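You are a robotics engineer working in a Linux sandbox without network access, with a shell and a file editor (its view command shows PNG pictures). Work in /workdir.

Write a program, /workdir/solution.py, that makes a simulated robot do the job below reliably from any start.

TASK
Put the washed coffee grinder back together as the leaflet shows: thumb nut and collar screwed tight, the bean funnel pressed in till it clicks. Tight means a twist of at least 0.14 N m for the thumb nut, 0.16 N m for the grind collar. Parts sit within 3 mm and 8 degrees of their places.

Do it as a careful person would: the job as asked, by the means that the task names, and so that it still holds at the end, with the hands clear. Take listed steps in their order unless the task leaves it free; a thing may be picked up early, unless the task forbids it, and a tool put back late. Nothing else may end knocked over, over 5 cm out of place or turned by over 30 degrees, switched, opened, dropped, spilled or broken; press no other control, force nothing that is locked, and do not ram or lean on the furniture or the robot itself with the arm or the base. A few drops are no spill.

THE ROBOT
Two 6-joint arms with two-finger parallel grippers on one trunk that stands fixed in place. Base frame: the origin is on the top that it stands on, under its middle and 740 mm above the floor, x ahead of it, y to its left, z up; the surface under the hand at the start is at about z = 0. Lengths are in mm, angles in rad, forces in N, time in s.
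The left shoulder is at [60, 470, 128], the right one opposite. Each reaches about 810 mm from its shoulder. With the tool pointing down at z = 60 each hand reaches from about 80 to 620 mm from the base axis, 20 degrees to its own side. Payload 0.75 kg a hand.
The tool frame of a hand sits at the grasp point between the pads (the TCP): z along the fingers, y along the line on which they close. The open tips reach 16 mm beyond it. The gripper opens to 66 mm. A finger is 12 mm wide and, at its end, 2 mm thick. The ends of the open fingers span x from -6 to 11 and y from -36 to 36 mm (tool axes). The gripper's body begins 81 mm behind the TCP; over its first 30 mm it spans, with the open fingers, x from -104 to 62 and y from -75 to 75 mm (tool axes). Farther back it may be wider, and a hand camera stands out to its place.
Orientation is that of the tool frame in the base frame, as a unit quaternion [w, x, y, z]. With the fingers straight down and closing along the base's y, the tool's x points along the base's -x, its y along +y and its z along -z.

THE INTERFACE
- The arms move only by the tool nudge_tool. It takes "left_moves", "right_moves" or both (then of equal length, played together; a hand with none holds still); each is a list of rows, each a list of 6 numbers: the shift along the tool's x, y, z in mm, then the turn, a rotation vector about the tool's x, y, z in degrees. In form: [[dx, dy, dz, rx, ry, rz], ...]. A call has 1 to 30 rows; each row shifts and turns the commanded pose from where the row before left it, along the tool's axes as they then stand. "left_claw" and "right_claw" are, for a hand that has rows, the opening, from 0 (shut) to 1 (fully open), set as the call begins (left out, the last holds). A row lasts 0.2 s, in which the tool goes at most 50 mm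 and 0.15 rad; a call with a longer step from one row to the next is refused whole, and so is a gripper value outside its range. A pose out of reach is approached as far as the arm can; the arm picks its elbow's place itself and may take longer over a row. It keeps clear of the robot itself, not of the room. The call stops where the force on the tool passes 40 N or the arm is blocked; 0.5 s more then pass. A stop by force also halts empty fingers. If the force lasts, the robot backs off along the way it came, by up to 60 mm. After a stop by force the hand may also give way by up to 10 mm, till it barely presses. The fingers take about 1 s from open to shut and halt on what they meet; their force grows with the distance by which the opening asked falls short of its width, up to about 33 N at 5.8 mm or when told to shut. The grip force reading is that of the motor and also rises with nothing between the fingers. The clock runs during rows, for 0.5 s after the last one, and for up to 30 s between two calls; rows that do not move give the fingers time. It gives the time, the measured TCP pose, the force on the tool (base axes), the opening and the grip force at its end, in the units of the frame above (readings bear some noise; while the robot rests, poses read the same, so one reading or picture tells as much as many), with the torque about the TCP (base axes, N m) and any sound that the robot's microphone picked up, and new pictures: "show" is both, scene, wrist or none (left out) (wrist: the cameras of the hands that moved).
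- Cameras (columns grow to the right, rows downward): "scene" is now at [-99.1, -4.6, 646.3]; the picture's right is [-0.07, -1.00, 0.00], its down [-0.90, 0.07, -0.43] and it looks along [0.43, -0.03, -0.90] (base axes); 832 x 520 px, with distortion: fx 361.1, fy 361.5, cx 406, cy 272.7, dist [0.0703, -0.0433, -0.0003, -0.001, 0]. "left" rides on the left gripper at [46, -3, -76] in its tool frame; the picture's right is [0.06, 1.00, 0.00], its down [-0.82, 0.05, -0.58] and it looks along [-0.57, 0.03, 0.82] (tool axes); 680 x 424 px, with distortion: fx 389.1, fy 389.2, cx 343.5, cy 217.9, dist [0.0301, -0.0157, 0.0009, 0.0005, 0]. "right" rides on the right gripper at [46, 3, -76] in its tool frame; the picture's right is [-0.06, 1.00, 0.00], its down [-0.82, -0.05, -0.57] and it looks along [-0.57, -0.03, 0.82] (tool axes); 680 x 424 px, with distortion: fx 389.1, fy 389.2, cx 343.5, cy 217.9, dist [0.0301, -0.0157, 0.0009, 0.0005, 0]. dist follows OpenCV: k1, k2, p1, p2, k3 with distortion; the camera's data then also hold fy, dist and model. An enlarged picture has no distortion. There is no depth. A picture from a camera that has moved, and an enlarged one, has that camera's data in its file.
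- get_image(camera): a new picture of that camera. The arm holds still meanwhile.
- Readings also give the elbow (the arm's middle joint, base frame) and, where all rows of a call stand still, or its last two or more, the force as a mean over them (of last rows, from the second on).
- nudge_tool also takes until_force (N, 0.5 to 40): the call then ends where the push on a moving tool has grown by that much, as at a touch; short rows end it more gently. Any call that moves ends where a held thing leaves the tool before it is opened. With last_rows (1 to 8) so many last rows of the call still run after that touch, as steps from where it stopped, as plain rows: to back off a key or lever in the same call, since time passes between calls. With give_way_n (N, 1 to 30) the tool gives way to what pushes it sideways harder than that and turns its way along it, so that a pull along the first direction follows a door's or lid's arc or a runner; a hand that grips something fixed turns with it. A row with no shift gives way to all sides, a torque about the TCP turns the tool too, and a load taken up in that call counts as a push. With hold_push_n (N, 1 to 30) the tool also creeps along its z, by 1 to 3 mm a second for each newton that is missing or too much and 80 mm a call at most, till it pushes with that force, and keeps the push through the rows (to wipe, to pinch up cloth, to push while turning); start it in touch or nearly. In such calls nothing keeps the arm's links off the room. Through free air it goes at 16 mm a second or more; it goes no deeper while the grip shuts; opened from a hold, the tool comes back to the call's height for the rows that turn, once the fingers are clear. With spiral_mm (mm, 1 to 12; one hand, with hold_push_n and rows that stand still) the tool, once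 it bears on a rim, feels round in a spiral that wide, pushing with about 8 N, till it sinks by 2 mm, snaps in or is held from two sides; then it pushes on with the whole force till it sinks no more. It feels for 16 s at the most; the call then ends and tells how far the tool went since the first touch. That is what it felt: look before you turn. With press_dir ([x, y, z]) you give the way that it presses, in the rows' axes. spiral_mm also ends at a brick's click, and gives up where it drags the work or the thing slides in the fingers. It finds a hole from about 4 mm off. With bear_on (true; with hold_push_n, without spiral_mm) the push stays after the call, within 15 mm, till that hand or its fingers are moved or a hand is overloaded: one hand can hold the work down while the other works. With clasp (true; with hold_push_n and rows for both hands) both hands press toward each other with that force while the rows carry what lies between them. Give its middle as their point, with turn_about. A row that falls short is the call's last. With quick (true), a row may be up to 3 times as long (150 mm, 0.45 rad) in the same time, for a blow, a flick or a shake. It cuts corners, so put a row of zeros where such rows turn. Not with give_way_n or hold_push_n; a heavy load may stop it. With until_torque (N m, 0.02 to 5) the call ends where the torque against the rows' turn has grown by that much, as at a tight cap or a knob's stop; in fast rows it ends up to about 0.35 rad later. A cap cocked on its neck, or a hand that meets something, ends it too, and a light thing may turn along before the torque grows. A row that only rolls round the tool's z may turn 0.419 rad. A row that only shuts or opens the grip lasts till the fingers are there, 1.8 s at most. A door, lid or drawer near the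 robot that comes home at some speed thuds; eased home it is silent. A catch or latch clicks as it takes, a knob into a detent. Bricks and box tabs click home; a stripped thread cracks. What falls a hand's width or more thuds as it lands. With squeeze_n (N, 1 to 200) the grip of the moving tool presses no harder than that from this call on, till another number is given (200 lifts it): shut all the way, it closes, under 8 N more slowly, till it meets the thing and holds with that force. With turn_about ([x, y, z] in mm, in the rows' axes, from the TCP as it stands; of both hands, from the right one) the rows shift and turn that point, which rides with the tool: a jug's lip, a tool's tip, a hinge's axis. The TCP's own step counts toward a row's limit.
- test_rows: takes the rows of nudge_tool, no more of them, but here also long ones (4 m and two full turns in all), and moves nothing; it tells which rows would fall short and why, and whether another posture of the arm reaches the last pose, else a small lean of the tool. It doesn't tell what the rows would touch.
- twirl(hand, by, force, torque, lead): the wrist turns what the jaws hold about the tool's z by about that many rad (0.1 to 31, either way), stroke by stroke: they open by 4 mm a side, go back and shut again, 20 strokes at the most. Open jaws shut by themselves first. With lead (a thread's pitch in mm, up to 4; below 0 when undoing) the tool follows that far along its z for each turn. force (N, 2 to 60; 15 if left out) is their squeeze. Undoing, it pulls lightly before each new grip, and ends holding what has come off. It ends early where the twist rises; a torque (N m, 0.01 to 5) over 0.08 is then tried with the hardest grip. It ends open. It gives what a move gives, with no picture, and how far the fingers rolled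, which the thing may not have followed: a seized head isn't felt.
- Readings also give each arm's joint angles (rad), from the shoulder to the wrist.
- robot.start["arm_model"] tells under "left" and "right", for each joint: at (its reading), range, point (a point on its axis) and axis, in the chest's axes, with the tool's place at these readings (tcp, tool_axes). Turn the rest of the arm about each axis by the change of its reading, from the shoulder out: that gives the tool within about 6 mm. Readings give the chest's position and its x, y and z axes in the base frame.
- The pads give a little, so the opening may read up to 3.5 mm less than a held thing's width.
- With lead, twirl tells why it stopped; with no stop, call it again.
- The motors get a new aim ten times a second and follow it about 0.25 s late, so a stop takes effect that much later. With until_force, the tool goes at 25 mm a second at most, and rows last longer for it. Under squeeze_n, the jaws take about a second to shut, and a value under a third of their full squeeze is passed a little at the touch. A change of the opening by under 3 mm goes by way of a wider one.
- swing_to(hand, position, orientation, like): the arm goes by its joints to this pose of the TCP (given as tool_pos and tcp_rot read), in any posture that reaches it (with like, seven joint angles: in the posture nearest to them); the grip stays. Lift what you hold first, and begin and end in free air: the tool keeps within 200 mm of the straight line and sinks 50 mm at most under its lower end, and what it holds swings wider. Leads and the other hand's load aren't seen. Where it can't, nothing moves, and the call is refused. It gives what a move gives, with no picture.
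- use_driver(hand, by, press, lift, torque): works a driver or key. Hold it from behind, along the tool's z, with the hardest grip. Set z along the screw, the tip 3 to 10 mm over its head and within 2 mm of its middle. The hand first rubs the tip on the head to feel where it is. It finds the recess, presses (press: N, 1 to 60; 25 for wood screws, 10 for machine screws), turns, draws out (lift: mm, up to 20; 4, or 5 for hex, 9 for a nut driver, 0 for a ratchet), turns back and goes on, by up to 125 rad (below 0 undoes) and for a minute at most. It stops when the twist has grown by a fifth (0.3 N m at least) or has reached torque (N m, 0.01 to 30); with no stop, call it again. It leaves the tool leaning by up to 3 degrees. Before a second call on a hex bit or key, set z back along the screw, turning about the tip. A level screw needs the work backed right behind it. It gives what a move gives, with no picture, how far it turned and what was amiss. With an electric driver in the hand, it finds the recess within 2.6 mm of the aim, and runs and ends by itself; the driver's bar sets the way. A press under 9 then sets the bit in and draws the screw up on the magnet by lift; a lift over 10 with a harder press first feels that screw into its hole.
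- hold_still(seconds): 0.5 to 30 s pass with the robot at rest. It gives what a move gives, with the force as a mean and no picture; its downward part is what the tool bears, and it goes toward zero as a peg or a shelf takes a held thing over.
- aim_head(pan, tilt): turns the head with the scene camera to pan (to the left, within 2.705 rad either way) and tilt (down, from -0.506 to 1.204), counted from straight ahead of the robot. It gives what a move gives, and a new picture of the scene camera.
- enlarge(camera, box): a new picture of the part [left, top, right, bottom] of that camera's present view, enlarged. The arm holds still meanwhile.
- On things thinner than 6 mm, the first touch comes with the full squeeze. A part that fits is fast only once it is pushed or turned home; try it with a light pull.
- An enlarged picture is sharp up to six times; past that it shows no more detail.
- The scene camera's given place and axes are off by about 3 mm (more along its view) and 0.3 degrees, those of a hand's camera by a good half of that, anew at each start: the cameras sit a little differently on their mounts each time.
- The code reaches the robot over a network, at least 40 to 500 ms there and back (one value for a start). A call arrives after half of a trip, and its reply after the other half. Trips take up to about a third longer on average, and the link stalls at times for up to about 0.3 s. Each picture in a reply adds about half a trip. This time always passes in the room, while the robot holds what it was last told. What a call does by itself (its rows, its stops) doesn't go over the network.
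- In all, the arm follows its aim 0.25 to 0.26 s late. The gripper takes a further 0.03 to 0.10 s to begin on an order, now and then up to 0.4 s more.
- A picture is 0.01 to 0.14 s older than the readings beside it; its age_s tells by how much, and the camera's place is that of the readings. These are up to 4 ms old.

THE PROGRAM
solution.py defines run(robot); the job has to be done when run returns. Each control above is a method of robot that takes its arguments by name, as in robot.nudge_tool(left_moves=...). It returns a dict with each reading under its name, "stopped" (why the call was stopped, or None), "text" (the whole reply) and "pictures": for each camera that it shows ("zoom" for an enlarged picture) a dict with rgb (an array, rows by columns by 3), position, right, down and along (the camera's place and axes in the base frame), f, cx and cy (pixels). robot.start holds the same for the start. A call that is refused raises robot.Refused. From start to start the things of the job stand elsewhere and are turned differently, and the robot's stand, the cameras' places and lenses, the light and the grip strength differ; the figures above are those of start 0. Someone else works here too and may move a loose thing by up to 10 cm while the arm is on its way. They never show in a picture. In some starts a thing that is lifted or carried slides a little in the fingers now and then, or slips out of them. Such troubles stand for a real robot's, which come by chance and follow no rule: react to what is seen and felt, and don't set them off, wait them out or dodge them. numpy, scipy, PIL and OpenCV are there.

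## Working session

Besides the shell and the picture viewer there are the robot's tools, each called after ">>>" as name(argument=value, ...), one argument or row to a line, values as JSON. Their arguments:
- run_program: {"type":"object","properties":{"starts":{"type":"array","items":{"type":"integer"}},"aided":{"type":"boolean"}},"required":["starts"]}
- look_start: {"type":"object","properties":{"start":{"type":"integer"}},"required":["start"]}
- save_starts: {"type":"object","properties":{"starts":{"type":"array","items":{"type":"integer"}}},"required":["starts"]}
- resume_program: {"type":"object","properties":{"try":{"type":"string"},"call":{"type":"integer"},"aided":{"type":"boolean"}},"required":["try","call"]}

Start 0 reads:
time: 0.0
left_tool_pos: [275.0, 87.9, 308.5]
left_tcp_rot: [-0.004, 0.003, 1.0, 0.008]
left_ft_force: [1.5, 0.4, 0.3]
left_moment: [-0.03, -0.01, 0.02]
left_finger_gap: 66.1
left_gripper_force: 0.0
left_joint angles: [1.058, 0.393, 0.0, 0.745, 0.0, 2.021, 1.052]
left_elbow: [143.0, 322.1, 382.9]
right_tool_pos: [257.9, -129.0, 309.5]
right_tcp_rot: [-0.004, -0.003, 1.0, -0.006]
right_ft_force: [1.0, 0.2, 0.4]
right_moment: [-0.01, 0.01, -0.02]
right_finger_gap: 66.1
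right_gripper_force: 0.0
right_joint angles: [1.044, 0.183, 0.0, 1.058, 0.002, 1.915, 1.038]
right_elbow: [117.0, -372.2, 412.0]
chest position: [-0.0, -0.1, 128.0]
chest axes: [[1.0, 0.0004, 0.0], [-0.0004, 1.0, 0.0], [0.0, 0.0, 1.0]]
head pan, tilt: [-0.075, 1.129]
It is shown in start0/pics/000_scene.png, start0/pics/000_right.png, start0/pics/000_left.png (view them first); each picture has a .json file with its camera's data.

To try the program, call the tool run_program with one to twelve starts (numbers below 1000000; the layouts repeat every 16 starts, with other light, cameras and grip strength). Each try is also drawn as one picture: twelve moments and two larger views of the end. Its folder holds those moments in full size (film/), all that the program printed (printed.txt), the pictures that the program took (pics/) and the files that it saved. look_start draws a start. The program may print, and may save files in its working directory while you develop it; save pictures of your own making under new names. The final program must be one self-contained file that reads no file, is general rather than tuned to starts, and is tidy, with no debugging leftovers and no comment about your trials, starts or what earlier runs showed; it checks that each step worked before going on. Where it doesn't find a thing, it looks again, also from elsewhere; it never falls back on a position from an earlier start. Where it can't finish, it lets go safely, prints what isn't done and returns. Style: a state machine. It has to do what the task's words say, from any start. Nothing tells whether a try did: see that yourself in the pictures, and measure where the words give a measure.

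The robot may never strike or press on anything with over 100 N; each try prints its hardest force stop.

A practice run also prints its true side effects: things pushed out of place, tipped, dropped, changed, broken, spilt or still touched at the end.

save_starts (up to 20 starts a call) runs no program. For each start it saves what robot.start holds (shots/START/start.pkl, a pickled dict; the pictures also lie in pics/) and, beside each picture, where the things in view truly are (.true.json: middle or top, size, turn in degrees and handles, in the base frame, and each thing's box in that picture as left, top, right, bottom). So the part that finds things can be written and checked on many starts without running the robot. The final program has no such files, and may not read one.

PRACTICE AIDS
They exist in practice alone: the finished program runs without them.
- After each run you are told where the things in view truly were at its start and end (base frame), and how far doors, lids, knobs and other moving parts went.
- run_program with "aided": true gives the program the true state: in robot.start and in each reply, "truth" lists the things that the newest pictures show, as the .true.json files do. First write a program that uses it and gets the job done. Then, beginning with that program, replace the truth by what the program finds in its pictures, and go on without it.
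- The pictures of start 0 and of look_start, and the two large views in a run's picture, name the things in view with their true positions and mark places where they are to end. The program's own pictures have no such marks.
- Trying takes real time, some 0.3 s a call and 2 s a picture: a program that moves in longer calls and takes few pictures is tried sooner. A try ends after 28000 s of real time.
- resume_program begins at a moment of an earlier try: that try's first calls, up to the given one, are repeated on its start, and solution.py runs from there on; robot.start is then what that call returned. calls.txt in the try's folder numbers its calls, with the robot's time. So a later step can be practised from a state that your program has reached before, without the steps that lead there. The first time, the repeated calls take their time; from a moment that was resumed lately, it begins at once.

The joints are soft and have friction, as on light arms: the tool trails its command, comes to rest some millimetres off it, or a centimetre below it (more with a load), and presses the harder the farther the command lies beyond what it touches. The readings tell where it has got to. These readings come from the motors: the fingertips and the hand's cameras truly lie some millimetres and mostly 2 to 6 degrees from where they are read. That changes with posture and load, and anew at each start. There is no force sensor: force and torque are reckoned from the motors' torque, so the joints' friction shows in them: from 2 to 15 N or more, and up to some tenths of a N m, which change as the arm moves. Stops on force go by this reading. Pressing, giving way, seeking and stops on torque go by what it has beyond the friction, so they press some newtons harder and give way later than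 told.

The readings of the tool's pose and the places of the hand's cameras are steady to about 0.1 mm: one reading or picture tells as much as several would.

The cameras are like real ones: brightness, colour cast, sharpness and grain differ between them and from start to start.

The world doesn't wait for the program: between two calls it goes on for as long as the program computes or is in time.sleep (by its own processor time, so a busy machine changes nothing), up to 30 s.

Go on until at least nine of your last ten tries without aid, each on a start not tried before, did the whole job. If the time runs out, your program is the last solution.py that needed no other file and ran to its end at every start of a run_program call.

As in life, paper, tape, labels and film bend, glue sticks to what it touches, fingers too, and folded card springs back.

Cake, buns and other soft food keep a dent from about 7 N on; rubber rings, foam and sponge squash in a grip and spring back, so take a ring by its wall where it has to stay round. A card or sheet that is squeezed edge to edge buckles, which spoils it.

```bash
cd /workdir; ls -laR . | head -50; nproc; free -g; python3 -c "import cv2, scipy, numpy; print(cv2.__version__, scipy.__version__, numpy.__version__)"; python3 --version; pip list 2>/dev/null
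```

```text
.:
total 16
drwxr-xr-x  4 agent agent 4096 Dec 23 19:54 .
drwxr-xr-x 22 root  root  4096 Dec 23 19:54 ..
drwxr-xr-x  2 agent agent 4096 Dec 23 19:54 pics
drwxr-xr-x  3 agent agent 4096 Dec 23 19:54 start0

./pics:
total 8
drwxr-xr-x 2 agent agent 4096 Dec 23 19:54 .
drwxr-xr-x 4 agent agent 4096 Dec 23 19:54 ..

./start0:
total 12
drwxr-xr-x 3 agent agent 4096 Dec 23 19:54 .
drwxr-xr-x 4 agent agent 4096 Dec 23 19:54 ..
drwxr-xr-x 2 agent agent 4096 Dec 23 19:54 pics

./start0/pics:
total 1236
drwxr-xr-x 2 agent agent   4096 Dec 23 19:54 .
drwxr-xr-x 3 agent agent   4096 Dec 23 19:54 ..
-rw-r--r-- 1 agent agent    270 Jan  1  1970 000_left.json
-rw-r--r-- 1 agent agent 343309 Jan  1  1970 000_left.png
-rw-r--r-- 1 agent agent    276 Jan  1  1970 000_right.json
-rw-r--r-- 1 agent agent 303960 Jan  1  1970 000_right.png
-rw-r--r-- 1 agent agent    273 Jan  1  1970 000_scene.json
-rw-r--r-- 1 agent agent 591525 Jan  1  1970 000_scene.png
2
               total        used        free      shared  buff/cache   available
Mem:               3           0           3           0           0           3
Swap:              0           0           0
4.12.0 1.16.1 2.3.5
Python 3.13.15
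```

View /workdir/start0/pics/000_scene.png

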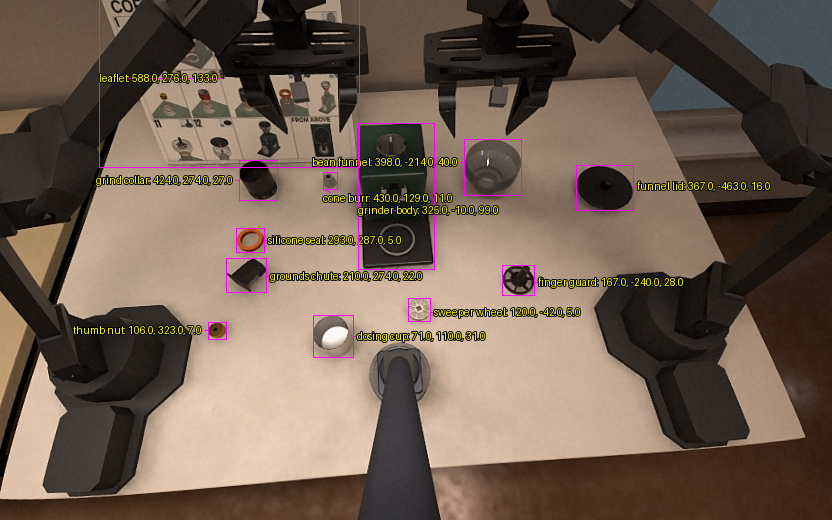

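View /workdir/start0/pics/000_right.png

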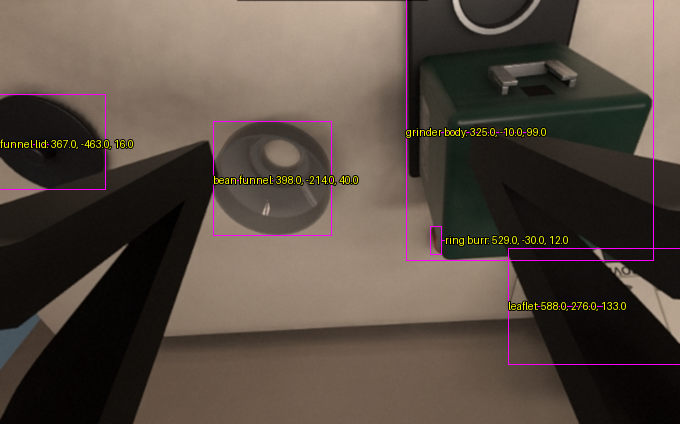

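View /workdir/start0/pics/000_left.png

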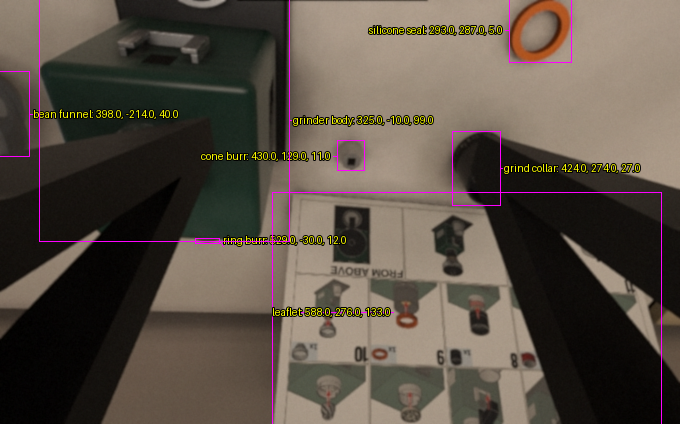

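>>> save_starts(
  starts=[0,1,2,3,4,5,6,7,8,9,10,11,12,13,14,15],
)

```text
shots/0: start.pkl, pics/000_scene.true.json, pics/000_right.true.json, pics/000_left.true.json
shots/1: start.pkl, pics/000_scene.true.json, pics/000_right.true.json, pics/000_left.true.json
shots/2: start.pkl, pics/000_scene.true.json, pics/000_right.true.json, pics/000_left.true.json
shots/3: start.pkl, pics/000_scene.true.json, pics/000_right.true.json, pics/000_left.true.json
shots/4: start.pkl, pics/000_scene.true.json, pics/000_right.true.json, pics/000_left.true.json
shots/5: start.pkl, pics/000_scene.true.json, pics/000_right.true.json, pics/000_left.true.json
shots/6: start.pkl, pics/000_scene.true.json, pics/000_right.true.json, pics/000_left.true.json
shots/7: start.pkl, pics/000_scene.true.json, pics/000_right.true.json, pics/000_left.true.json
shots/8: start.pkl, pics/000_scene.true.json, pics/000_right.true.json, pics/000_left.true.json
shots/9: start.pkl, pics/000_scene.true.json, pics/000_right.true.json, pics/000_left.true.json
shots/10: start.pkl, pics/000_scene.true.json, pics/000_right.true.json, pics/000_left.true.json
shots/11: start.pkl, pics/000_scene.true.json, pics/000_right.true.json, pics/000_left.true.json
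shots/12: start.pkl, pics/000_scene.true.json, pics/000_right.true.json, pics/000_left.true.json
shots/13: start.pkl, pics/000_scene.true.json, pics/000_right.true.json, pics/000_left.true.json
shots/14: start.pkl, pics/000_scene.true.json, pics/000_right.true.json, pics/000_left.true.json
shots/15: start.pkl, pics/000_scene.true.json, pics/000_right.true.json, pics/000_left.true.json
```

```bash
cd /workdir; cat start0/pics/*.json; ls shots/0 shots/0/pics; cat shots/0/pics/000_scene.true.json; python3 -c "
import pickle,pprint
d=pickle.load(open('shots/0/start.pkl','rb'))
for k,v in d.items():
    if k=='pictures':
        for c,p in v.items(): print(c,{a:(b if a!='rgb' else b.shape) for a,b in p.items()})
    else: print(k,':',v)
"
```

```text
{"position": [230.5, 84.8, 385.4], "right": [-0.054, 0.9984, 0.0144], "down": [0.8213, 0.0362, 0.5693], "along": [0.5679, 0.0426, -0.822], "f": 389.1, "cx": 343.5, "cy": 217.9, "fy": 389.2, "dist": [0.0301, -0.0157, 0.0009, 0.0005, 0], "model": "radial", "age_s": 0.049}{"position": [212.2, -126.5, 385.9], "right": [0.0539, 0.9985, -0.0133], "down": [0.8218, -0.0368, 0.5687], "along": [0.5673, -0.0416, -0.8225], "f": 389.1, "cx": 343.5, "cy": 217.9, "fy": 389.2, "dist": [0.0301, -0.0157, 0.0009, 0.0005, 0], "model": "radial", "age_s": 0.018}{"position": [-99.1, -4.6, 646.3], "right": [-0.0743, -0.9972, 0.0], "down": [-0.9016, 0.0672, -0.4274], "along": [0.4262, -0.0318, -0.9041], "f": 361.1, "cx": 406.0, "cy": 272.7, "fy": 361.5, "dist": [0.0703, -0.0433, -0.0003, -0.001, 0], "model": "radial", "age_s": 0.03}shots/0:
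pics
start.pkl

shots/0/pics:
000_left.json
000_left.png
000_left.true.json
000_right.json
000_right.png
000_right.true.json
000_scene.json
000_scene.png
000_scene.true.json
{"time_s": 0.0, "things": [{"name": "dosing cup", "centre": [71.0, 110.0, 31.0], "size": [58.0, 58.0, 62.0], "yaw": 31.0, "tilt": 0, "foot_top_z": [0.0, 62.0], "box": [313, 315, 353, 357]}, {"name": "grounds chute", "centre": [210.0, 274.0, 22.0], "size": [36.0, 54.0, 44.0], "yaw": 54.0, "tilt": 0, "foot_top_z": [0.0, 44.0], "box": [226, 258, 266, 292]}, {"name": "sweeper wheel", "centre": [120.0, -42.0, 5.0], "size": [42.0, 42.0, 9.0], "yaw": -66.0, "tilt": 0, "foot_top_z": [0.0, 9.0], "box": [408, 298, 430, 321]}, {"name": "cone burr", "centre": [430.0, 129.0, 11.0], "size": [29.0, 29.0, 22.0], "yaw": -90.0, "tilt": 0, "foot_top_z": [0.0, 22.0], "box": [323, 172, 337, 189]}, {"name": "ring burr", "centre": [529.0, -30.0, 12.0], "size": [50.0, 44.0, 23.0], "yaw": -173.0, "tilt": 0, "foot_top_z": [0.0, 23.0]}, {"name": "silicone seal", "centre": [293.0, 287.0, 5.0], "size": [50.0, 50.0, 9.0], "yaw": 9.0, "tilt": 0, "foot_top_z": [0.0, 9.0], "box": [236, 228, 264, 252]}, {"name": "finger guard", "centre": [167.0, -240.0, 28.0], "size": [60.0, 60.0, 55.0], "yaw": 32.0, "tilt": 0, "foot_top_z": [0.0, 55.0], "box": [502, 265, 534, 295]}, {"name": "funnel lid", "centre": [367.0, -463.0, 16.0], "size": [114.0, 114.0, 31.0], "yaw": -5.0, "tilt": 0, "foot_top_z": [0.0, 31.0], "box": [576, 165, 633, 210]}, {"name": "thumb nut", "centre": [106.0, 323.0, 7.0], "size": [25.0, 25.0, 14.0], "yaw": 71.0, "tilt": 0, "foot_top_z": [0.0, 14.0], "box": [208, 322, 226, 339]}, {"name": "grind collar", "centre": [424.0, 274.0, 27.0], "size": [59.0, 59.0, 54.0], "yaw": 142.0, "tilt": 0, "foot_top_z": [0.0, 54.0], "box": [239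, 160, 277, 200]}, {"name": "bean funnel", "centre": [398.0, -214.0, 40.0], "size": [111.0, 111.0, 80.0], "yaw": 129.0, "tilt": 0, "foot_top_z": [0.0, 80.0], "box": [464, 139, 521, 195]}, {"name": "grinder body", "centre": [325.0, -10.0, 99.0], "size": [140.0, 230.0, 198.0], "yaw": -90.0, "tilt": 0, "foot_top_z": [0.0, 198.0], "box": [358, 123, 434, 269]}, {"name": "leaflet", "centre": [588.0, 276.0, 133.0], "size": [420.0, 193.0, 265.0], "yaw": -92.0, "tilt": 0, "foot_top_z": [0.0, 265.0], "box": [99, -11, 359, 167]}]}stopped : None
text : time: 0.0
left_tool_pos: [275.0, 87.9, 308.5]
left_tcp_rot: [-0.004, 0.003, 1.0, 0.008]
left_ft_force: [1.5, 0.4, 0.3]
left_moment: [-0.03, -0.01, 0.02]
left_finger_gap: 66.1
left_gripper_force: 0.0
left_joint angles: [1.058, 0.393, 0.0, 0.745, 0.0, 2.021, 1.052]
left_elbow: [143.0, 322.1, 382.9]
right_tool_pos: [257.9, -129.0, 309.5]
right_tcp_rot: [-0.004, -0.003, 1.0, -0.006]
right_ft_force: [1.0, 0.2, 0.4]
right_moment: [-0.01, 0.01, -0.02]
right_finger_gap: 66.1
right_gripper_force: 0.0
right_joint angles: [1.044, 0.183, 0.0, 1.058, 0.002, 1.915, 1.038]
right_elbow: [117.0, -372.2, 412.0]
chest position: [-0.0, -0.1, 128.0]
chest axes: [[1.0, 0.0004, 0.0], [-0.0004, 1.0, 0.0], [0.0, 0.0, 1.0]]
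head pan, tilt: [-0.075, 1.129]
time : 0.0
left_tool_pos : [275.0, 87.9, 308.5]
left_tcp_rot : [-0.004, 0.003, 1.0, 0.008]
left_ft_force : [1.5, 0.4, 0.3]
left_moment : [-0.03, -0.01, 0.02]
left_finger_gap : 66.1
left_gripper_force : 0.0
left_joint angles : [1.058, 0.393, 0.0, 0.745, 0.0, 2.021, 1.052]
left_elbow : [143.0, 322.1, 382.9]
right_tool_pos : [257.9, -129.0, 309.5]
right_tcp_rot : [-0.004, -0.003, 1.0, -0.006]
right_ft_force : [1.0, 0.2, 0.4]
right_moment : [-0.01, 0.01, -0.02]
right_finger_gap : 66.1
right_gripper_force : 0.0
right_joint angles : [1.044, 0.183, 0.0, 1.058, 0.002, 1.915, 1.038]
right_elbow : [117.0, -372.2, 412.0]
chest position : [-0.0, -0.1, 128.0]
chest axes : [[1.0, 0.0004, 0.0], [-0.0004, 1.0, 0.0], [0.0, 0.0, 1.0]]
head pan, tilt : [-0.075, 1.129]
scene {'position': array([-99.1,  -4.6, 646.3]), 'right': array([-0.0743, -0.9972,  0.    ]), 'down': array([-0.9016,  0.0672, -0.4274]), 'along': array([ 0.4262, -0.0318, -0.9041]), 'f': 361.1, 'cx': 406.0, 'cy': 272.7, 'fy': 361.5, 'dist': array([ 0.0703, -0.0433, -0.0003, -0.001 ,  0.    ]), 'model': 'radial', 'age_s': 0.03, 'rgb': (520, 832, 3)}
right {'position': array([ 212.2, -126.5,  385.9]), 'right': array([ 0.0539,  0.9985, -0.0133]), 'down': array([ 0.8218, -0.0368,  0.5687]), 'along': array([ 0.5673, -0.0416, -0.8225]), 'f': 389.1, 'cx': 343.5, 'cy': 217.9, 'fy': 389.2, 'dist': array([ 0.0301, -0.0157,  0.0009,  0.0005,  0.    ]), 'model': 'radial', 'age_s': 0.018, 'rgb': (424, 680, 3)}
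left {'position': array([230.5,  84.8, 385.4]), 'right': array([-0.054 ,  0.9984,  0.0144]), 'down': array([0.8213, 0.0362, 0.5693]), 'along': array([ 0.5679,  0.0426, -0.822 ]), 'f': 389.1, 'cx': 343.5, 'cy': 217.9, 'fy': 389.2, 'dist': array([ 0.0301, -0.0157,  0.0009,  0.0005,  0.    ]), 'model': 'radial', 'age_s': 0.049, 'rgb': (424, 680, 3)}
arm_model : {'left': {'at': [1.05837, 0.39218, 0.0, 0.7456, 0.00052, 2.02127, 1.05226], 'range': [[-3.05433, 3.05433], [-1.81514, 1.22173], [0.0, 0.0], [0.03491, 3.10669], [-3.05433, 3.05433], [-1.8326, 2.19911], [-3.05433, 3.05433]], 'point': [[60.0, 470.0, -48.0], [60.0, 470.0, 0.0], [60.0, 470.0, 0.0], [143.2, 322.1, 254.5], [232.2, 163.9, 338.4], [276.7, 84.8, 380.4], [275.7, 86.3, 275.7]], 'axis': [[0.0, 0.0, -1.0], [0.8716, 0.4902, 0.0], [0.0, 0.0, 0.0], [0.8716, 0.4902, 0.0], [-0.445, 0.7911, -0.4197], [0.8717, 0.49, -0.0005], [0.009, -0.0149, 0.9998]], 'slides': [False, False, False, False, False, False, False], 'tcp': [274.9, 87.8, 180.7], 'tool_axes': [[-1.0, 0.0056, 0.0083], [0.0057, 0.9999, 0.0149], [-0.0082, 0.0149, -0.9999]]}, 'right': {'at': [1.04371, 0.18378, 0.0, 1.05819, 0.00262, 1.9148, 1.03777], 'range': [[-3.05433, 3.05433], [-1.81514, 1.22173], [0.0, 0.0], [0.03491, 3.10669], [-3.05433, 3.05433], [-1.8326, 2.19911], [-3.05433, 3.05433]], 'point': [[60.0, -470.0, -48.0], [60.0, -470.0, 0.0], [60.0, -470.0, 0.0], [117.0, -372.0, 284.1], [212.2, -208.4, 348.7], [259.8, -126.6, 381.0], [258.8, -127.9, 276.3]], 'axis': [[0.0, 0.0, 1.0], [-0.8643, 0.503, 0.0], [0.0, 0.0, 0.0], [-0.8643, 0.503, 0.0], [0.476, 0.818, 0.323], [-0.8647, 0.5022, 0.0025], [-0.0097, -0.0118, -0.9999]], 'slides': [False, False, False, False, False, False, False], 'tcp': [258.0, -129.0, 181.3], 'tool_axes': [[-0.9999, -0.006, 0.009], [-0.0061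, 0.9999, -0.0118], [-0.0089, -0.0118, -0.9999]]}}
```

```bash
cd /workdir; mkdir -p work; cat > work/mont.py <<'E'
import sys,cv2,numpy as np
def mont(files,cols,out,scale=1.0):
    ims=[cv2.imread(f) if isinstance(f,str) else f for f in files]
    h=max(i.shape[0] for i in ims); w=max(i.shape[1] for i in ims)
    rows=(len(ims)+cols-1)//cols
    M=np.zeros((rows*h,cols*w,3),np.uint8)
    for k,i in enumerate(ims):
        M[(k//cols)*h:(k//cols)*h+i.shape[0],(k%cols)*w:(k%cols)*w+i.shape[1]]=i
    if scale!=1: M=cv2.resize(M,None,fx=scale,fy=scale,interpolation=cv2.INTER_AREA if scale<1 else cv2.INTER_CUBIC)
    cv2.imwrite(out,M)
if __name__=='__main__':
    mont(sys.argv[4:],int(sys.argv[2]),sys.argv[1],float(sys.argv[3]))
E
python3 work/mont.py work/m1.png 3 0.8 shots/{1,2,3,4,5,6}/pics/000_scene.png
python3 - <<'E'
import json
for s in range(16):
    t={}
    for c in ['scene','left','right']:
        for x in json.load(open(f'shots/{s}/pics/000_{c}.true.json'))['things']: t[x['name']]=x
    print(s,'; '.join(f"{k.split()[0][:5]}{k.split()[-1][:3]} {int(v['centre'][0])},{int(v['centre'][1])} y{int(v['yaw'])}" + (f" T{v['tilt']}" if v['tilt'] else '') for k,v in sorted(t.items())))
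    if s in (0,1,2,3): print('   ',{k:v['size'] for k,v in t.items()})
E
cat > solution.py <<'E'
import numpy as np
def run(robot):
    r=robot.nudge_tool(left_moves=[[0,0,0,0,0,0]], show='none')
    print(r['text'])
    # left arm away
    r=robot.nudge_tool(left_moves=[[15,-10,0,0,0,0]]*8+[[0,0,0,0,0,0]], right_moves=[[15,-20,0,0,0,0]]*8+[[0,0,0,0,0,0]], show='both')
    print(r['text'])
    r=robot.aim_head(pan=0.35,tilt=0.7)
    print(r['text'])
    r=robot.nudge_tool(left_moves=[[0,0,15,0,0,0]]*8+[[0,0,0,0,0,0]], show='scene')
    for box in ([250,100,550,350],):
        r=robot.enlarge(camera='scene',box=box)
        print({k:v for k,v in r['pictures']['zoom'].items() if k!='rgb'}, r['pictures']['zoom']['rgb'].shape)
E
```

```text
0 beanfun 398,-214 y129; conebur 430,129 y-90; dosincup 71,110 y31; fingegua 167,-240 y32; funnelid 367,-463 y-5; grindcol 424,274 y142; grindbod 325,-10 y-90; grounchu 210,274 y54; leafllea 588,276 y-92; ringbur 529,-30 y-173; silicsea 293,287 y9; sweepwhe 120,-42 y-66; thumbnut 106,323 y71
    {'dosing cup': [58.0, 58.0, 62.0], 'grounds chute': [36.0, 54.0, 44.0], 'sweeper wheel': [42.0, 42.0, 9.0], 'cone burr': [29.0, 29.0, 22.0], 'ring burr': [50.0, 44.0, 23.0], 'silicone seal': [50.0, 50.0, 9.0], 'finger guard': [60.0, 60.0, 55.0], 'funnel lid': [114.0, 114.0, 31.0], 'thumb nut': [25.0, 25.0, 14.0], 'grind collar': [59.0, 59.0, 54.0], 'bean funnel': [111.0, 111.0, 80.0], 'grinder body': [140.0, 230.0, 198.0], 'leaflet': [420.0, 193.0, 265.0]}
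1 beanfun 343,-158 y115; conebur 197,-142 y29; dosincup 197,-231 y-138; fingegua 508,-133 y86; funnelid 490,-345 y101; grindcol 412,170 y-9; grindbod 325,40 y-90; grounchu 526,22 y-54; leafllea 588,320 y-89; ringbur 242,426 y109; silicsea 256,344 y-96; sweepwhe 252,242 y5; thumbnut 338,321 y106
    {'dosing cup': [58.0, 58.0, 62.0], 'grounds chute': [36.0, 54.0, 44.0], 'sweeper wheel': [42.0, 42.0, 9.0], 'cone burr': [29.0, 29.0, 22.0], 'ring burr': [50.0, 44.0, 23.0], 'silicone seal': [50.0, 50.0, 9.0], 'finger guard': [60.0, 60.0, 55.0], 'funnel lid': [114.0, 114.0, 31.0], 'thumb nut': [25.0, 25.0, 14.0], 'grind collar': [59.0, 59.0, 54.0], 'bean funnel': [111.0, 111.0, 80.0], 'grinder body': [140.0, 230.0, 198.0], 'leaflet': [420.0, 193.0, 265.0]}
2 beanfun 378,-82 y160; conebur 425,255 y-65; dosincup 124,-65 y-116; fingegua 241,-254 y114; funnelid 471,-316 y82; grindcol 151,79 y165; grindbod 325,90 y-90; grounchu 207,467 y-85; leafllea 573,402 y-86; ringbur 316,248 y-150; silicsea 411,386 y34; sweepwhe 51,272 y123; thumbnut 148,205 y-111
    {'dosing cup': [58.0, 58.0, 62.0], 'grounds chute': [36.0, 54.0, 44.0], 'sweeper wheel': [42.0, 42.0, 9.0], 'cone burr': [29.0, 29.0, 22.0], 'ring burr': [50.0, 44.0, 23.0], 'silicone seal': [50.0, 50.0, 9.0], 'finger guard': [60.0, 60.0, 55.0], 'funnel lid': [114.0, 114.0, 31.0], 'thumb nut': [25.0, 25.0, 14.0], 'grind collar': [59.0, 59.0, 54.0], 'bean funnel': [111.0, 111.0, 80.0], 'grinder body': [140.0, 230.0, 198.0], 'leaflet': [420.0, 193.0, 265.0]}
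3 beanfun 424,-127 y-120; conebur 115,201 y-6; dosincup 339,-276 y90; fingegua 203,-315 y-168; funnelid 196,-144 y-124; grindcol 323,301 y125; grindbod 225,40 y-90; grounchu 297,204 y171; leafllea 499,340 y-90; ringbur 403,85 y-4; silicsea 218,411 y65; sweepwhe 64,300 y-24; thumbnut 248,330 y-108
    {'dosing cup': [58.0, 58.0, 62.0], 'grounds chute': [36.0, 54.0, 44.0], 'sweeper wheel': [42.0, 42.0, 9.0], 'cone burr': [29.0, 29.0, 22.0], 'ring burr': [50.0, 44.0, 23.0], 'silicone seal': [50.0, 50.0, 9.0], 'finger guard': [60.0, 60.0, 55.0], 'funnel lid': [114.0, 114.0, 31.0], 'thumb nut': [25.0, 25.0, 14.0], 'grind collar': [59.0, 59.0, 54.0], 'bean funnel': [111.0, 111.0, 80.0], 'grinder body': [140.0, 230.0, 198.0], 'leaflet': [420.0, 193.0, 265.0]}
4 beanfun 327,-127 y-26; conebur 175,322 y-142; dosincup 454,-151 y12; fingegua 248,-295 y-84; funnelid 366,-338 y-2; grindcol 346,279 y100; grindbod 375,40 y-90; grounchu 459,175 y152; ringbur 213,128 y21; silicsea 275,384 y-28; sweepwhe 495,292 y-60; thumbnut 144,219 y26
5 beanfun 358,-116 y-89; conebur 231,163 y-90; dosincup 237,-198 y173; fingegua 167,-294 y-40; funnelid 413,-288 y124; grindcol 289,241 y92; grindbod 275,40 y-90; grounchu 62,93 y-110; leafllea 533,333 y-89; ringbur 273,360 y-95; silicsea 264,436 y-64; sweepwhe 386,349 y84; thumbnut 136,358 y17
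6 beanfun 338,-289 y-75; conebur 474,263 y-35; dosincup 209,-197 y-97; fingegua 570,-214 y-172; funnelid 447,-482 y9; grindcol 425,74 y-33; grindbod 375,-60 y-90; grounchu 321,90 y-80; ringbur 454,333 y103; silicsea 328,206 y16; sweepwhe 213,-13 y51; thumbnut 175,252 y102
7 beanfun 485,-269 y-2; conebur 365,178 y-77; dosincup 345,-242 y33; fingegua 200,-274 y-1; funnelid 330,-505 y-86; grindcol 134,64 y64; grindbod 375,-60 y-90; grounchu 473,176 y104; ringbur 347,86 y33; silicsea 269,332 y71; sweepwhe 494,303 y122; thumbnut 395,237 y-178
8 beanfun 441,-273 y100; conebur 189,60 y103; dosincup 613,-140 y179; fingegua 207,-270 y-78; funnelid 470,-462 y-147; grindcol 307,74 y160; grindbod 375,-60 y-90; grounchu 417,69 y146; leafllea 625,140 y-90; ringbur 234,220 y60; silicsea 373,353 y51; sweepwhe 460,210 y-127; thumbnut 179,-27 y-162
9 beanfun 489,-75 y-13; conebur 195,390 y105; dosincup 195,-129 y-169; fingegua 326,-193 y-169; funnelid 467,-346 y-175; grindcol 434,360 y44; grindbod 325,90 y-90; grounchu 181,281 y157; leafllea 599,390 y-90; ringbur 260,436 y-147; silicsea 272,235 y-31; sweepwhe 346,352 y40; thumbnut 369,240 y154
10 beanfun 562,-165 y161; conebur 60,201 y-91; dosincup 268,-103 y152; fingegua 140,-208 y-23; funnelid 379,-254 y-11; grindcol 226,226 y-144; grindbod 325,40 y-90; grounchu 423,232 y-26; leafllea 584,377 y-89; ringbur 345,221 y77; silicsea 346,365 y-52; sweepwhe 437,387 y98; thumbnut 230,320 y69
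11 beanfun 465,-225 y-85; conebur 140,340 y-36; dosincup 182,-301 y-69; fingegua 220,-398 y42; funnelid 399,-406 y117; grindcol 189,193 y99; grindbod 275,-60 y-90; grounchu 347,143 y-102; leafllea 549,240 y-90; ringbur 371,350 y76; silicsea 288,210 y5; sweepwhe 393,76 y109; thumbnut 20,141 y2
12 beanfun 236,-213 y108; conebur 348,335 y-151; dosincup 107,-126 y-102; fingegua 267,-363 y51; funnelid 461,-258 y133; grindcol 424,304 y82; grindbod 325,-60 y-90; grounchu 360,102 y-14; leafllea 599,240 y-90; ringbur 434,131 y-144; silicsea 153,303 y48; sweepwhe 142,58 y159; thumbnut 282,184 y72
13 beanfun 474,-293 y-20; conebur 491,79 y92; dosincup 277,-315 y-137; fingegua 320,-220 y-4; funnelid 448,-526 y-152; grindcol 262,305 y150; grindbod 375,-60 y-90; grounchu 577,-21 y171; leafllea 637,300 y-90; ringbur 377,69 y137; silicsea 305,167 y-24; sweepwhe 138,-47 y153; thumbnut 503,276 y-140
14 beanfun 535,-135 y124; conebur 207,270 y-57; dosincup 170,-68 y50; fingegua 255,-227 y151; funnelid 483,-315 y36; grindcol 443,261 y-169; grindbod 375,40 y-90; grounchu 401,447 y90; ringbur 291,252 y34; silicsea 176,346 y-139; sweepwhe 442,168 y-159; thumbnut 285,184 y-116
15 beanfun 440,-203 y152; conebur 258,250 y39; dosincup 153,-165 y-44; fingegua 250,-319 y170; funnelid 431,-395 y49; grindcol 464,-57 y-84; grindbod 275,-10 y-90; grounchu 94,197 y-108; leafllea 522,357 y-88; ringbur 313,122 y-108; silicsea 214,118 y-73; sweepwhe 278,327 y105; thumbnut 87,-62 y105
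```

View /workdir/work/m1.png

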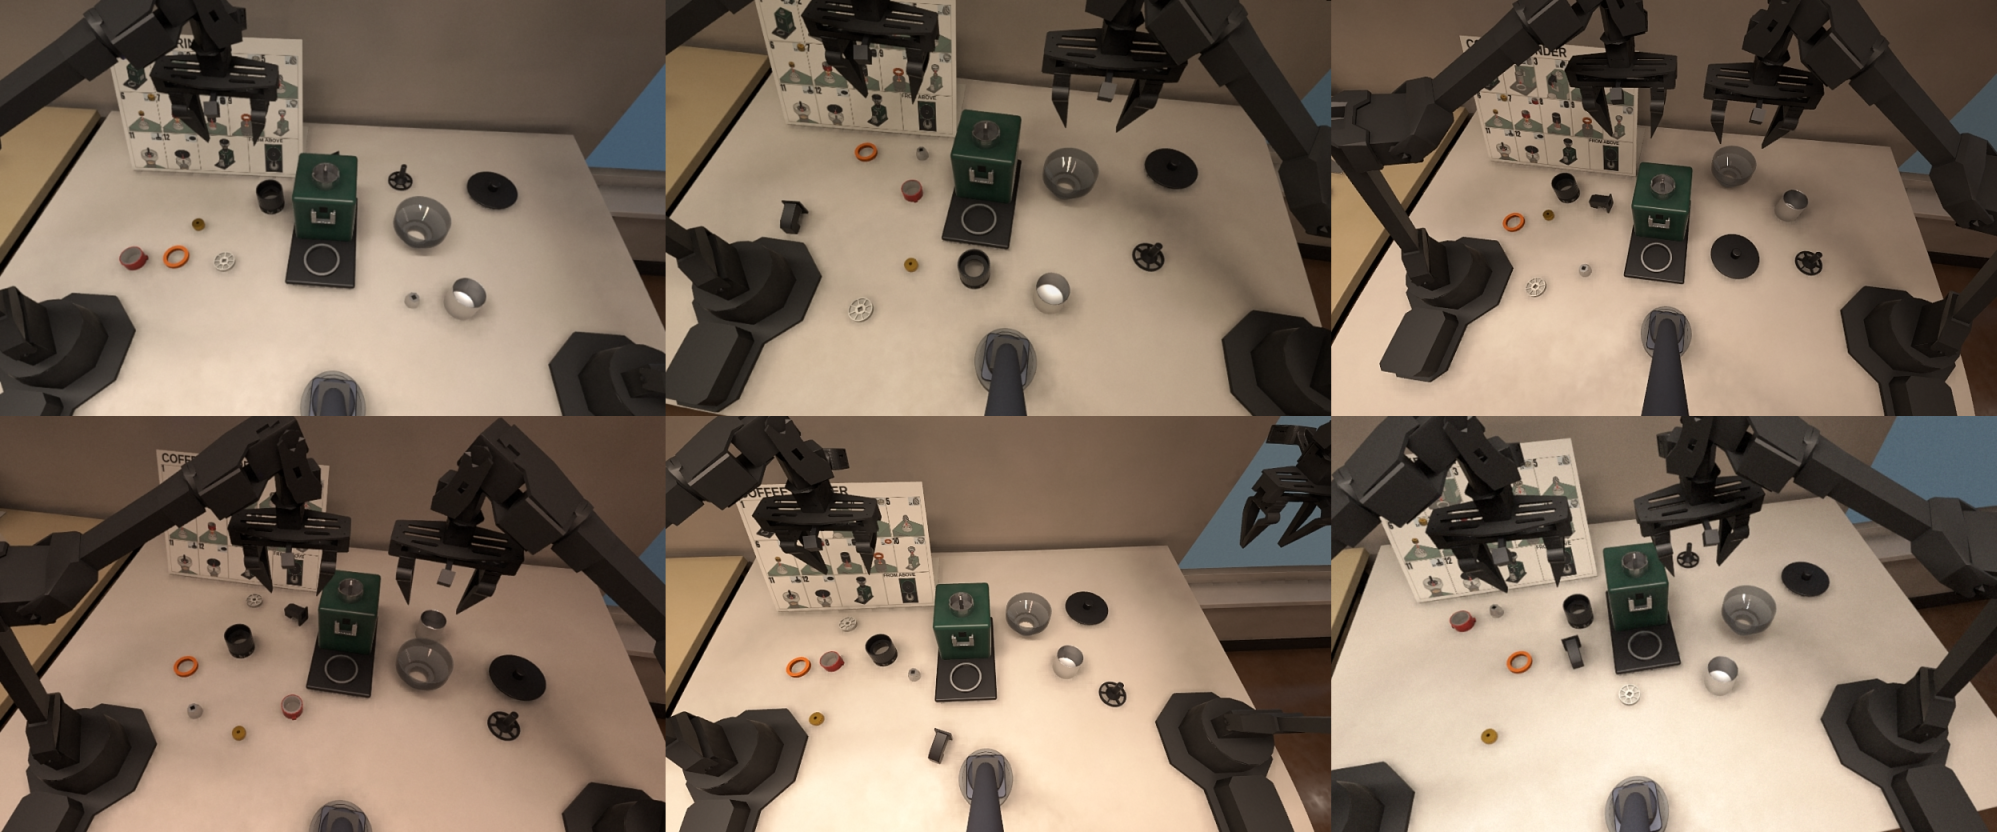

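```bash
cd /workdir; cat > solution.py <<'E'
import numpy as np, cv2
from scipy.spatial.transform import Rotation as Rot
def q2R(q): return Rot.from_quat([q[1],q[2],q[3],q[0]]).as_matrix()
def rows(p0,R0,p1,R1,step=40,ang=0.13):
    rv=Rot.from_matrix(R0.T@R1).as_rotvec()
    n=int(max(1,np.ceil(np.linalg.norm(p1-p0)/step),np.ceil(np.linalg.norm(rv)/ang)))
    out=[];R=R0.copy()
    for i in range(n):
        out.append(list(R.T@(p1-p0)/n)+list(np.degrees(rv/n)))
        R=R@Rot.from_rotvec(rv/n).as_matrix()
    return [[float(x) for x in r] for r in out]
def down(yaw):
    return Rot.from_euler('z',yaw).as_matrix()@np.diag([-1.,1,-1])
def proj(pic,P):
    d=np.array(P,float)-pic['position']
    return np.array([pic['cx']+pic['f']*(d@pic['right'])/(d@pic['along']),pic['cy']+pic['f']*(d@pic['down'])/(d@pic['along'])])
def run(robot):
    r=robot.start
    for h,p,yaw in (('left',[100,230,300],-1.3),('right',[100,-230,300],1.3)):
        rr=rows(np.array(r[h+'_tool_pos']),q2R(r[h+'_tcp_rot']),np.array(p,float),down(yaw))
        r=robot.nudge_tool(**{h+'_moves':rr})
        print(r['text'])
    r=robot.aim_head(pan=0.35,tilt=0.7)
    print(r['text'])
    pic=r['pictures']['scene']
    print([t for t in r['truth']])
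    c=proj(pic,[588,276,133])
    print(c)
    def z(c,w):
        b=[int(c[0]-w),int(c[1]-w*.625),int(c[0]+w),int(c[1]+w*.625)]
        r=robot.enlarge(camera='scene',box=b)
        print(b,{k:v for k,v in r['pictures']['zoom'].items() if k!='rgb'}, r['pictures']['zoom']['rgb'].shape)
    z(c,140)
    for dx in (-45,45):
        for dy in (-35,35):
            z(c+[dx,dy],65)
    r=robot.aim_head(pan=0.,tilt=0.9)
    pic=r['pictures']['scene']
    for t in r['truth']:
        z(proj(pic,t['centre']),60 if t['name']!='grinder body' else 120)
    z(proj(pic,[370,-10,190]),60)
    z(proj(pic,[320,-10,110]),60)
E
```

```text
(no output)
```

>>> run_program(
  starts=[0],
  aided=true,
)

```text
start 0: the program ran to its end; ended at 12 s after 23 calls; force stops 0; side effects: none; picture: runs/002_start0/film.png
truly, at the start (base frame, mm): dosing cup middle [71.0, 110.0, 31.0], turned 31.0 degrees; grounds chute middle [210.0, 274.0, 22.0], turned 54.0 degrees; sweeper wheel middle [120.0, -42.0, 5.0], turned -66.0 degrees; cone burr middle [430.0, 129.0, 11.0], turned -90.0 degrees; ring burr middle [529.0, -30.0, 12.0], turned -173.0 degrees; silicone seal middle [293.0, 287.0, 5.0], turned 9.0 degrees; finger guard middle [167.0, -240.0, 28.0], turned 32.0 degrees; funnel lid middle [367.0, -463.0, 16.0], turned -5.0 degrees; thumb nut middle [106.0, 323.0, 7.0], turned 71.0 degrees; grind collar middle [424.0, 274.0, 27.0], turned 142.0 degrees; bean funnel middle [398.0, -214.0, 40.0], turned 129.0 degrees; grinder body middle [325.0, -10.0, 99.0], turned -90.0 degrees; leaflet middle [588.0, 276.0, 133.0], turned -92.0 degrees
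truly, at the end (base frame, mm): dosing cup middle [71.0, 110.0, 31.0], turned 31.0 degrees; grounds chute middle [210.0, 274.0, 22.0], turned 54.0 degrees; sweeper wheel middle [120.0, -42.0, 5.0], turned -66.0 degrees; cone burr middle [430.0, 129.0, 11.0], turned -90.0 degrees; ring burr middle [529.0, -30.0, 12.0], turned -173.0 degrees; silicone seal middle [293.0, 287.0, 5.0], turned 9.0 degrees; finger guard middle [167.0, -240.0, 28.0], turned 32.0 degrees; funnel lid middle [367.0, -463.0, 16.0], turned -5.0 degrees; thumb nut middle [106.0, 323.0, 7.0], turned 71.0 degrees; grind collar middle [424.0, 274.0, 27.0], turned 142.0 degrees; bean funnel middle [398.0, -214.0, 40.0], turned 129.0 degrees; grinder body middle [325.0, -10.0, 99.0], turned -90.0 degrees
 {'position': array([-8.450e+01,  1.000e-01,  6.621e+02]), 'right': array([ 0.0017, -1.    ,  0.    ]), 'down': array([-0.783 , -0.0013, -0.622 ]), 'along': array([ 0.622,  0.001, -0.783]), 'f': 2513.6, 'cx': 1361.9, 'cy': -111.9, 'age_s': 0.04} (518, 832, 3)
[479, 344, 599, 419] {'position': array([-8.450e+01,  1.000e-01,  6.621e+02]), 'right': array([ 0.0017, -1.    ,  0.    ]), 'down': array([-0.783 , -0.0013, -0.622 ]), 'along': array([ 0.622,  0.001, -0.783]), 'f': 2516.6, 'cx': -497.6, 'cy': -488.3, 'age_s': 0.017} (518, 832, 3)
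[559, 257, 679, 332] {'position': array([-8.450e+01,  1.000e-01,  6.621e+02]), 'right': array([ 0.0017, -1.    ,  0.    ]), 'down': array([-0.783 , -0.0013, -0.622 ]), 'along': array([ 0.622,  0.001, -0.783]), 'f': 2525.8, 'cx': -1046.2, 'cy': 108.5, 'age_s': 0.028} (518, 832, 3)
[161, 382, 281, 457] {'position': array([-8.450e+01,  1.000e-01,  6.621e+02]), 'right': array([ 0.0017, -1.    ,  0.    ]), 'down': array([-0.783 , -0.0013, -0.622 ]), 'along': array([ 0.622,  0.001, -0.783]), 'f': 2528.9, 'cx': 1680.0, 'cy': -745.5, 'age_s': 0.015} (518, 832, 3)
[224, 233, 344, 308] {'position': array([-8.450e+01,  1.000e-01,  6.621e+02]), 'right': array([ 0.0017, -1.    ,  0.    ]), 'down': array([-0.783 , -0.0013, -0.622 ]), 'along': array([ 0.622,  0.001, -0.783]), 'f': 2507.5, 'cx': 1252.1, 'cy': 274.5, 'age_s': 0.025} (518, 832, 3)
[444, 239, 564, 314] {'position': array([-8.450e+01,  1.000e-01,  6.621e+02]), 'right': array([ 0.0017, -1.    ,  0.    ]), 'down': array([-0.783 , -0.0013, -0.622 ]), 'along': array([ 0.622,  0.001, -0.783]), 'f': 2504.5, 'cx': -257.8, 'cy': 232.8, 'age_s': 0.045} (518, 832, 3)
[291, 213, 531, 363] {'position': array([-8.450e+01,  1.000e-01,  6.621e+02]), 'right': array([ 0.0017, -1.    ,  0.    ]), 'down': array([-0.783 , -0.0013, -0.622 ]), 'along': array([ 0.622,  0.001, -0.783]), 'f': 1253.8, 'cx': 398.5, 'cy': 206.5, 'age_s': 0.013} (518, 832, 3)
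[352, 200, 472, 275] {'position': array([-8.450e+01,  1.000e-01,  6.621e+02]), 'right': array([ 0.0017, -1.    ,  0.    ]), 'down': array([-0.783 , -0.0013, -0.622 ]), 'along': array([ 0.622,  0.001, -0.783]), 'f': 2507.5, 'cx': 374.2, 'cy': 502.6, 'age_s': 0.023} (518, 832, 3)
[351, 249, 471, 324] {'position': array([-8.450e+01,  1.000e-01,  6.621e+02]), 'right': array([ 0.0017, -1.    ,  0.    ]), 'down': array([-0.783 , -0.0013, -0.622 ]), 'along': array([ 0.622,  0.001, -0.783]), 'f': 2501.4, 'cx': 381.2, 'cy': 163.7, 'age_s': 0.043} (518, 832, 3)
```

```bash
cd /workdir; ls runs/002_start0 runs/002_start0/pics; cat runs/002_start0/calls.txt | cut -c1-200; head -c 5000 runs/002_start0/printed.txt
```

```text
runs/002_start0:
calls.txt
film
film.png
pics
printed.txt
solution.py

runs/002_start0/pics:
000_left.json
000_left.png
000_right.json
000_right.png
000_scene.json
000_scene.png
004_scene.json
004_scene.png
005_zoom.json
005_zoom.png
006_zoom.json
006_zoom.png
007_zoom.json
007_zoom.png
008_zoom.json
008_zoom.png
009_zoom.json
009_zoom.png
010_scene.json
010_scene.png
011_zoom.json
011_zoom.png
012_zoom.json
012_zoom.png
013_zoom.json
013_zoom.png
014_zoom.json
014_zoom.png
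015_zoom.json
015_zoom.png
016_zoom.json
016_zoom.png
017_zoom.json
017_zoom.png
018_zoom.json
018_zoom.png
019_zoom.json
019_zoom.png
020_zoom.json
020_zoom.png
021_zoom.json
021_zoom.png
022_zoom.json
022_zoom.png
023_zoom.json
023_zoom.png
024_zoom.json
024_zoom.png
1 2.6 s nudge_tool
2 5.2 s nudge_tool
3 6.7 s aim_head
4 6.9 s enlarge
5 7.1 s enlarge
6 7.3 s enlarge
7 7.5 s enlarge
8 7.8 s enlarge
9 9.2 s aim_head
10 9.4 s enlarge
11 9.6 s enlarge
12 9.8 s enlarge
13 10.1 s enlarge
14 10.3 s enlarge
15 10.5 s enlarge
16 10.7 s enlarge
17 10.9 s enlarge
18 11.1 s enlarge
19 11.3 s enlarge
20 11.6 s enlarge
21 11.8 s enlarge
22 12.0 s enlarge
23 12.2 s enlarge
time: 2.6
left_tool_pos: [100.7, 227.6, 301.8]
left_tcp_rot: [0.004, 0.602, 0.799, 0.0]
left_ft_force: [1.4, -5.7, 4.6]
left_moment: [0.0, 0.06, -0.04]
left_finger_gap: 66.1
left_gripper_force: 0.0
left_joint angles: [1.408, -0.349, 0.0, 1.681, -0.005, 1.805, 0.115]
left_elbow: [52.1, 516.0, 430.1]
right_tool_pos: [257.9, -129.0, 309.6]
right_tcp_rot: [-0.004, -0.002, 1.0, -0.006]
right_ft_force: [-2.3, -2.8, -1.8]
right_moment: [0.09, -0.07, -0.04]
right_finger_gap: 66.1
right_gripper_force: 0.1
right_joint angles: [1.044, 0.183, 0.0, 1.058, 0.003, 1.915, 1.038]
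right_elbow: [117.0, -372.2, 412.0]
left joints allow a turn about the tool's z of: [3.142, -2.793]
chest position: [-0.0, -0.1, 128.0]
chest axes: [[1.0, 0.0, 0.0], [0.0, 1.0, 0.0], [0.0, 0.0, 1.0]]
head pan, tilt: [-0.075, 1.129]
time: 5.2
left_tool_pos: [100.7, 228.3, 301.2]
left_tcp_rot: [0.004, 0.602, 0.799, 0.0]
left_ft_force: [1.6, -5.6, 4.3]
left_moment: [0.07, 0.08, 0.02]
left_finger_gap: 66.1
left_gripper_force: 0.0
left_joint angles: [1.408, -0.351, 0.0, 1.684, -0.005, 1.805, 0.115]
left_elbow: [52.3, 517.0, 430.0]
right_tool_pos: [98.8, -229.4, 298.8]
right_tcp_rot: [0.001, -0.605, 0.796, -0.003]
right_ft_force: [1.4, 6.4, 6.0]
right_moment: [-0.17, 0.11, 0.01]
right_finger_gap: 66.1
right_gripper_force: 0.0
right_joint angles: [1.417, -0.353, 0.0, 1.691, -0.007, 1.805, 0.115]
right_elbow: [53.1, -517.2, 429.9]
right joints allow a turn about the tool's z of: [2.793, -3.142]
chest position: [-0.0, -0.1, 128.0]
chest axes: [[1.0, 0.0, 0.0], [0.0, 1.0, 0.0], [0.0, 0.0, 1.0]]
head pan, tilt: [-0.075, 1.129]
time: 6.7
left_tool_pos: [100.7, 228.4, 301.1]
left_tcp_rot: [0.004, 0.602, 0.799, 0.0]
left_ft_force: [0.7, -5.6, 3.2]
left_moment: [0.03, 0.07, 0.0]
left_finger_gap: 66.1
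left_gripper_force: 0.1
left_joint angles: [1.408, -0.351, 0.0, 1.684, -0.005, 1.805, 0.115]
left_elbow: [52.3, 517.0, 430.0]
right_tool_pos: [98.1, -229.5, 298.3]
right_tcp_rot: [0.001, -0.606, 0.795, -0.005]
right_ft_force: [1.9, 6.2, 6.5]
right_moment: [-0.25, 0.11, 0.03]
right_finger_gap: 66.1
right_gripper_force: 0.1
right_joint angles: [1.419, -0.353, 0.0, 1.695, -0.007, 1.805, 0.115]
right_elbow: [53.1, -517.2, 429.9]
chest position: [-0.0, -0.1, 128.0]
chest axes: [[1.0, 0.0, 0.0], [0.0, 1.0, 0.0], [0.0, 0.0, 1.0]]
head pan, tilt: [0.353, 0.7]
[{'name': 'dosing cup', 'centre': [71.0, 110.0, 31.0], 'size': [58.0, 58.0, 62.0], 'yaw': 31.0, 'tilt': 0, 'foot_top_z': [0.0, 62.0]}, {'name': 'grounds chute', 'centre': [210.0, 274.0, 22.0], 'size': [36.0, 54.0, 44.0], 'yaw': 54.0, 'tilt': 0, 'foot_top_z': [0.0, 44.0]}, {'name': 'sweeper wheel', 'centre': [120.0, -42.0, 5.0], 'size': [42.0, 42.0, 9.0], 'yaw': -66.0, 'tilt': 0, 'foot_top_z': [0.0, 9.0]}, {'name': 'cone burr', 'centre': [430.0, 129.0, 11.0], 'size': [29.0, 29.0, 22.0], 'yaw': -90.0, 'tilt': 0, 'foot_top_z': [0.0, 22.0]}, {'name': 'ring burr', 'centre': [529.0, -30.0, 12.0], 'size': [50.0, 44.0, 23.0], 'yaw': -173.0, 'tilt': 0, 'foot_top_z': [0.0, 23.0]}, {'name': 'silicone seal', 'centre': [293.0, 287.0, 5.0], 'size': [50.0, 50.0, 9.0], 'yaw': 9.0, 'tilt': 0, 'foot_top_z': [0.0, 9.0]}, {'name': 'finger guard', 'centre': [167.0, -240.0, 28.0], 'size': [60.0, 60.0, 55.0], 'yaw': 32.0, 'tilt': 0, 'foot_top_z': [0.0, 55.0]}, {'name': 'funnel lid', 'centre': [367.0, -463.0, 16.0], 'size': [114.0, 114.0, 31.0], 'yaw': -5.0, 'tilt': 0, 'foot_top_z': [0.0, 31.0]}, {'name': 'thumb nut', 'centre': [106.0, 323.0, 7.0], 'size': [25.0, 25.0, 14.0], 'yaw': 71.0, 'tilt': 0, 'foot_top_z': [0.0, 14.0]}, {'name': 'grind collar',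 'centre': [424.0, 274.0, 27.0], 'size': [59.0, 59.0, 54.0], 'yaw': 142.0, 'tilt': 0, 'foot_top_z': [0.0, 54.0]}, {'name': 'bean funnel', 'centre': [398.0, -214.0, 40.0], 'size': [111.0, 111.0, 80.0], 'yaw': 129.0, 'tilt': 0, 'foot_top_z': [0.0, 80.0]}, {'name': 'grinder body', 'centre': [325.0, -10.0, 99.0], 'size': [140.0, 230.0, 198.0], 'yaw': -90.0, 'tilt': 0, 'foot_top_z': [0.0, 198.0]}]
[405.43600982 256.08604335]
[265, 168, 545, 343] {'position': array([-80.2,  29.3, 678.2]), 'right': array([ 0.3447, -0.9387,  0.    ]), 'down': array([-0.6041, -0.2218, -0.7655]), 'along': array([ 0.7185,  0.2639, -0.6435]), 'f': 1075.6, 'cx': 418.3, 'cy': 309.7, 'age_s': 0.033} (518, 832, 3)
[295, 180, 425, 261] {'position': array([-80.2,  29.3, 678.2]), 'right': array([ 0.3447, -0.9387,  0.    ]), 'down': array([-0.604 , -0.2218, -0.7655]), 'along': array([ 0.7185,  0.2639, -0.6435]), 'f': 2322.2, 'cx': 709.3, 'cy': 592.6, 'age_s': 0.02} (518, 832, 3)
[295, 250, 425, 331] {'position': array([-80.2,  29.3, 678.2]), 'right': array([ 0.3447, -0.9387,  0.    ]), 'down': array([-0.604 , -0.2218, -0.7655]), 'along': array([ 0.7185,  0.2639, -0.6435]), 'f': 2317.0, 'cx': 708.7, 'cy': 145.3, 'age_s': 0.031} (518, 832, 3)
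[385, 180, 515, 261] {'position': array([-80.2,  29.3, 678.2]), 'right': array([ 0.3447, -0.9387,  0.    ]), 'down': array([-0.604 , -0.2218, -0.7655]), 'along': array([ 0.7185,  0.2639, -0.6435])
```

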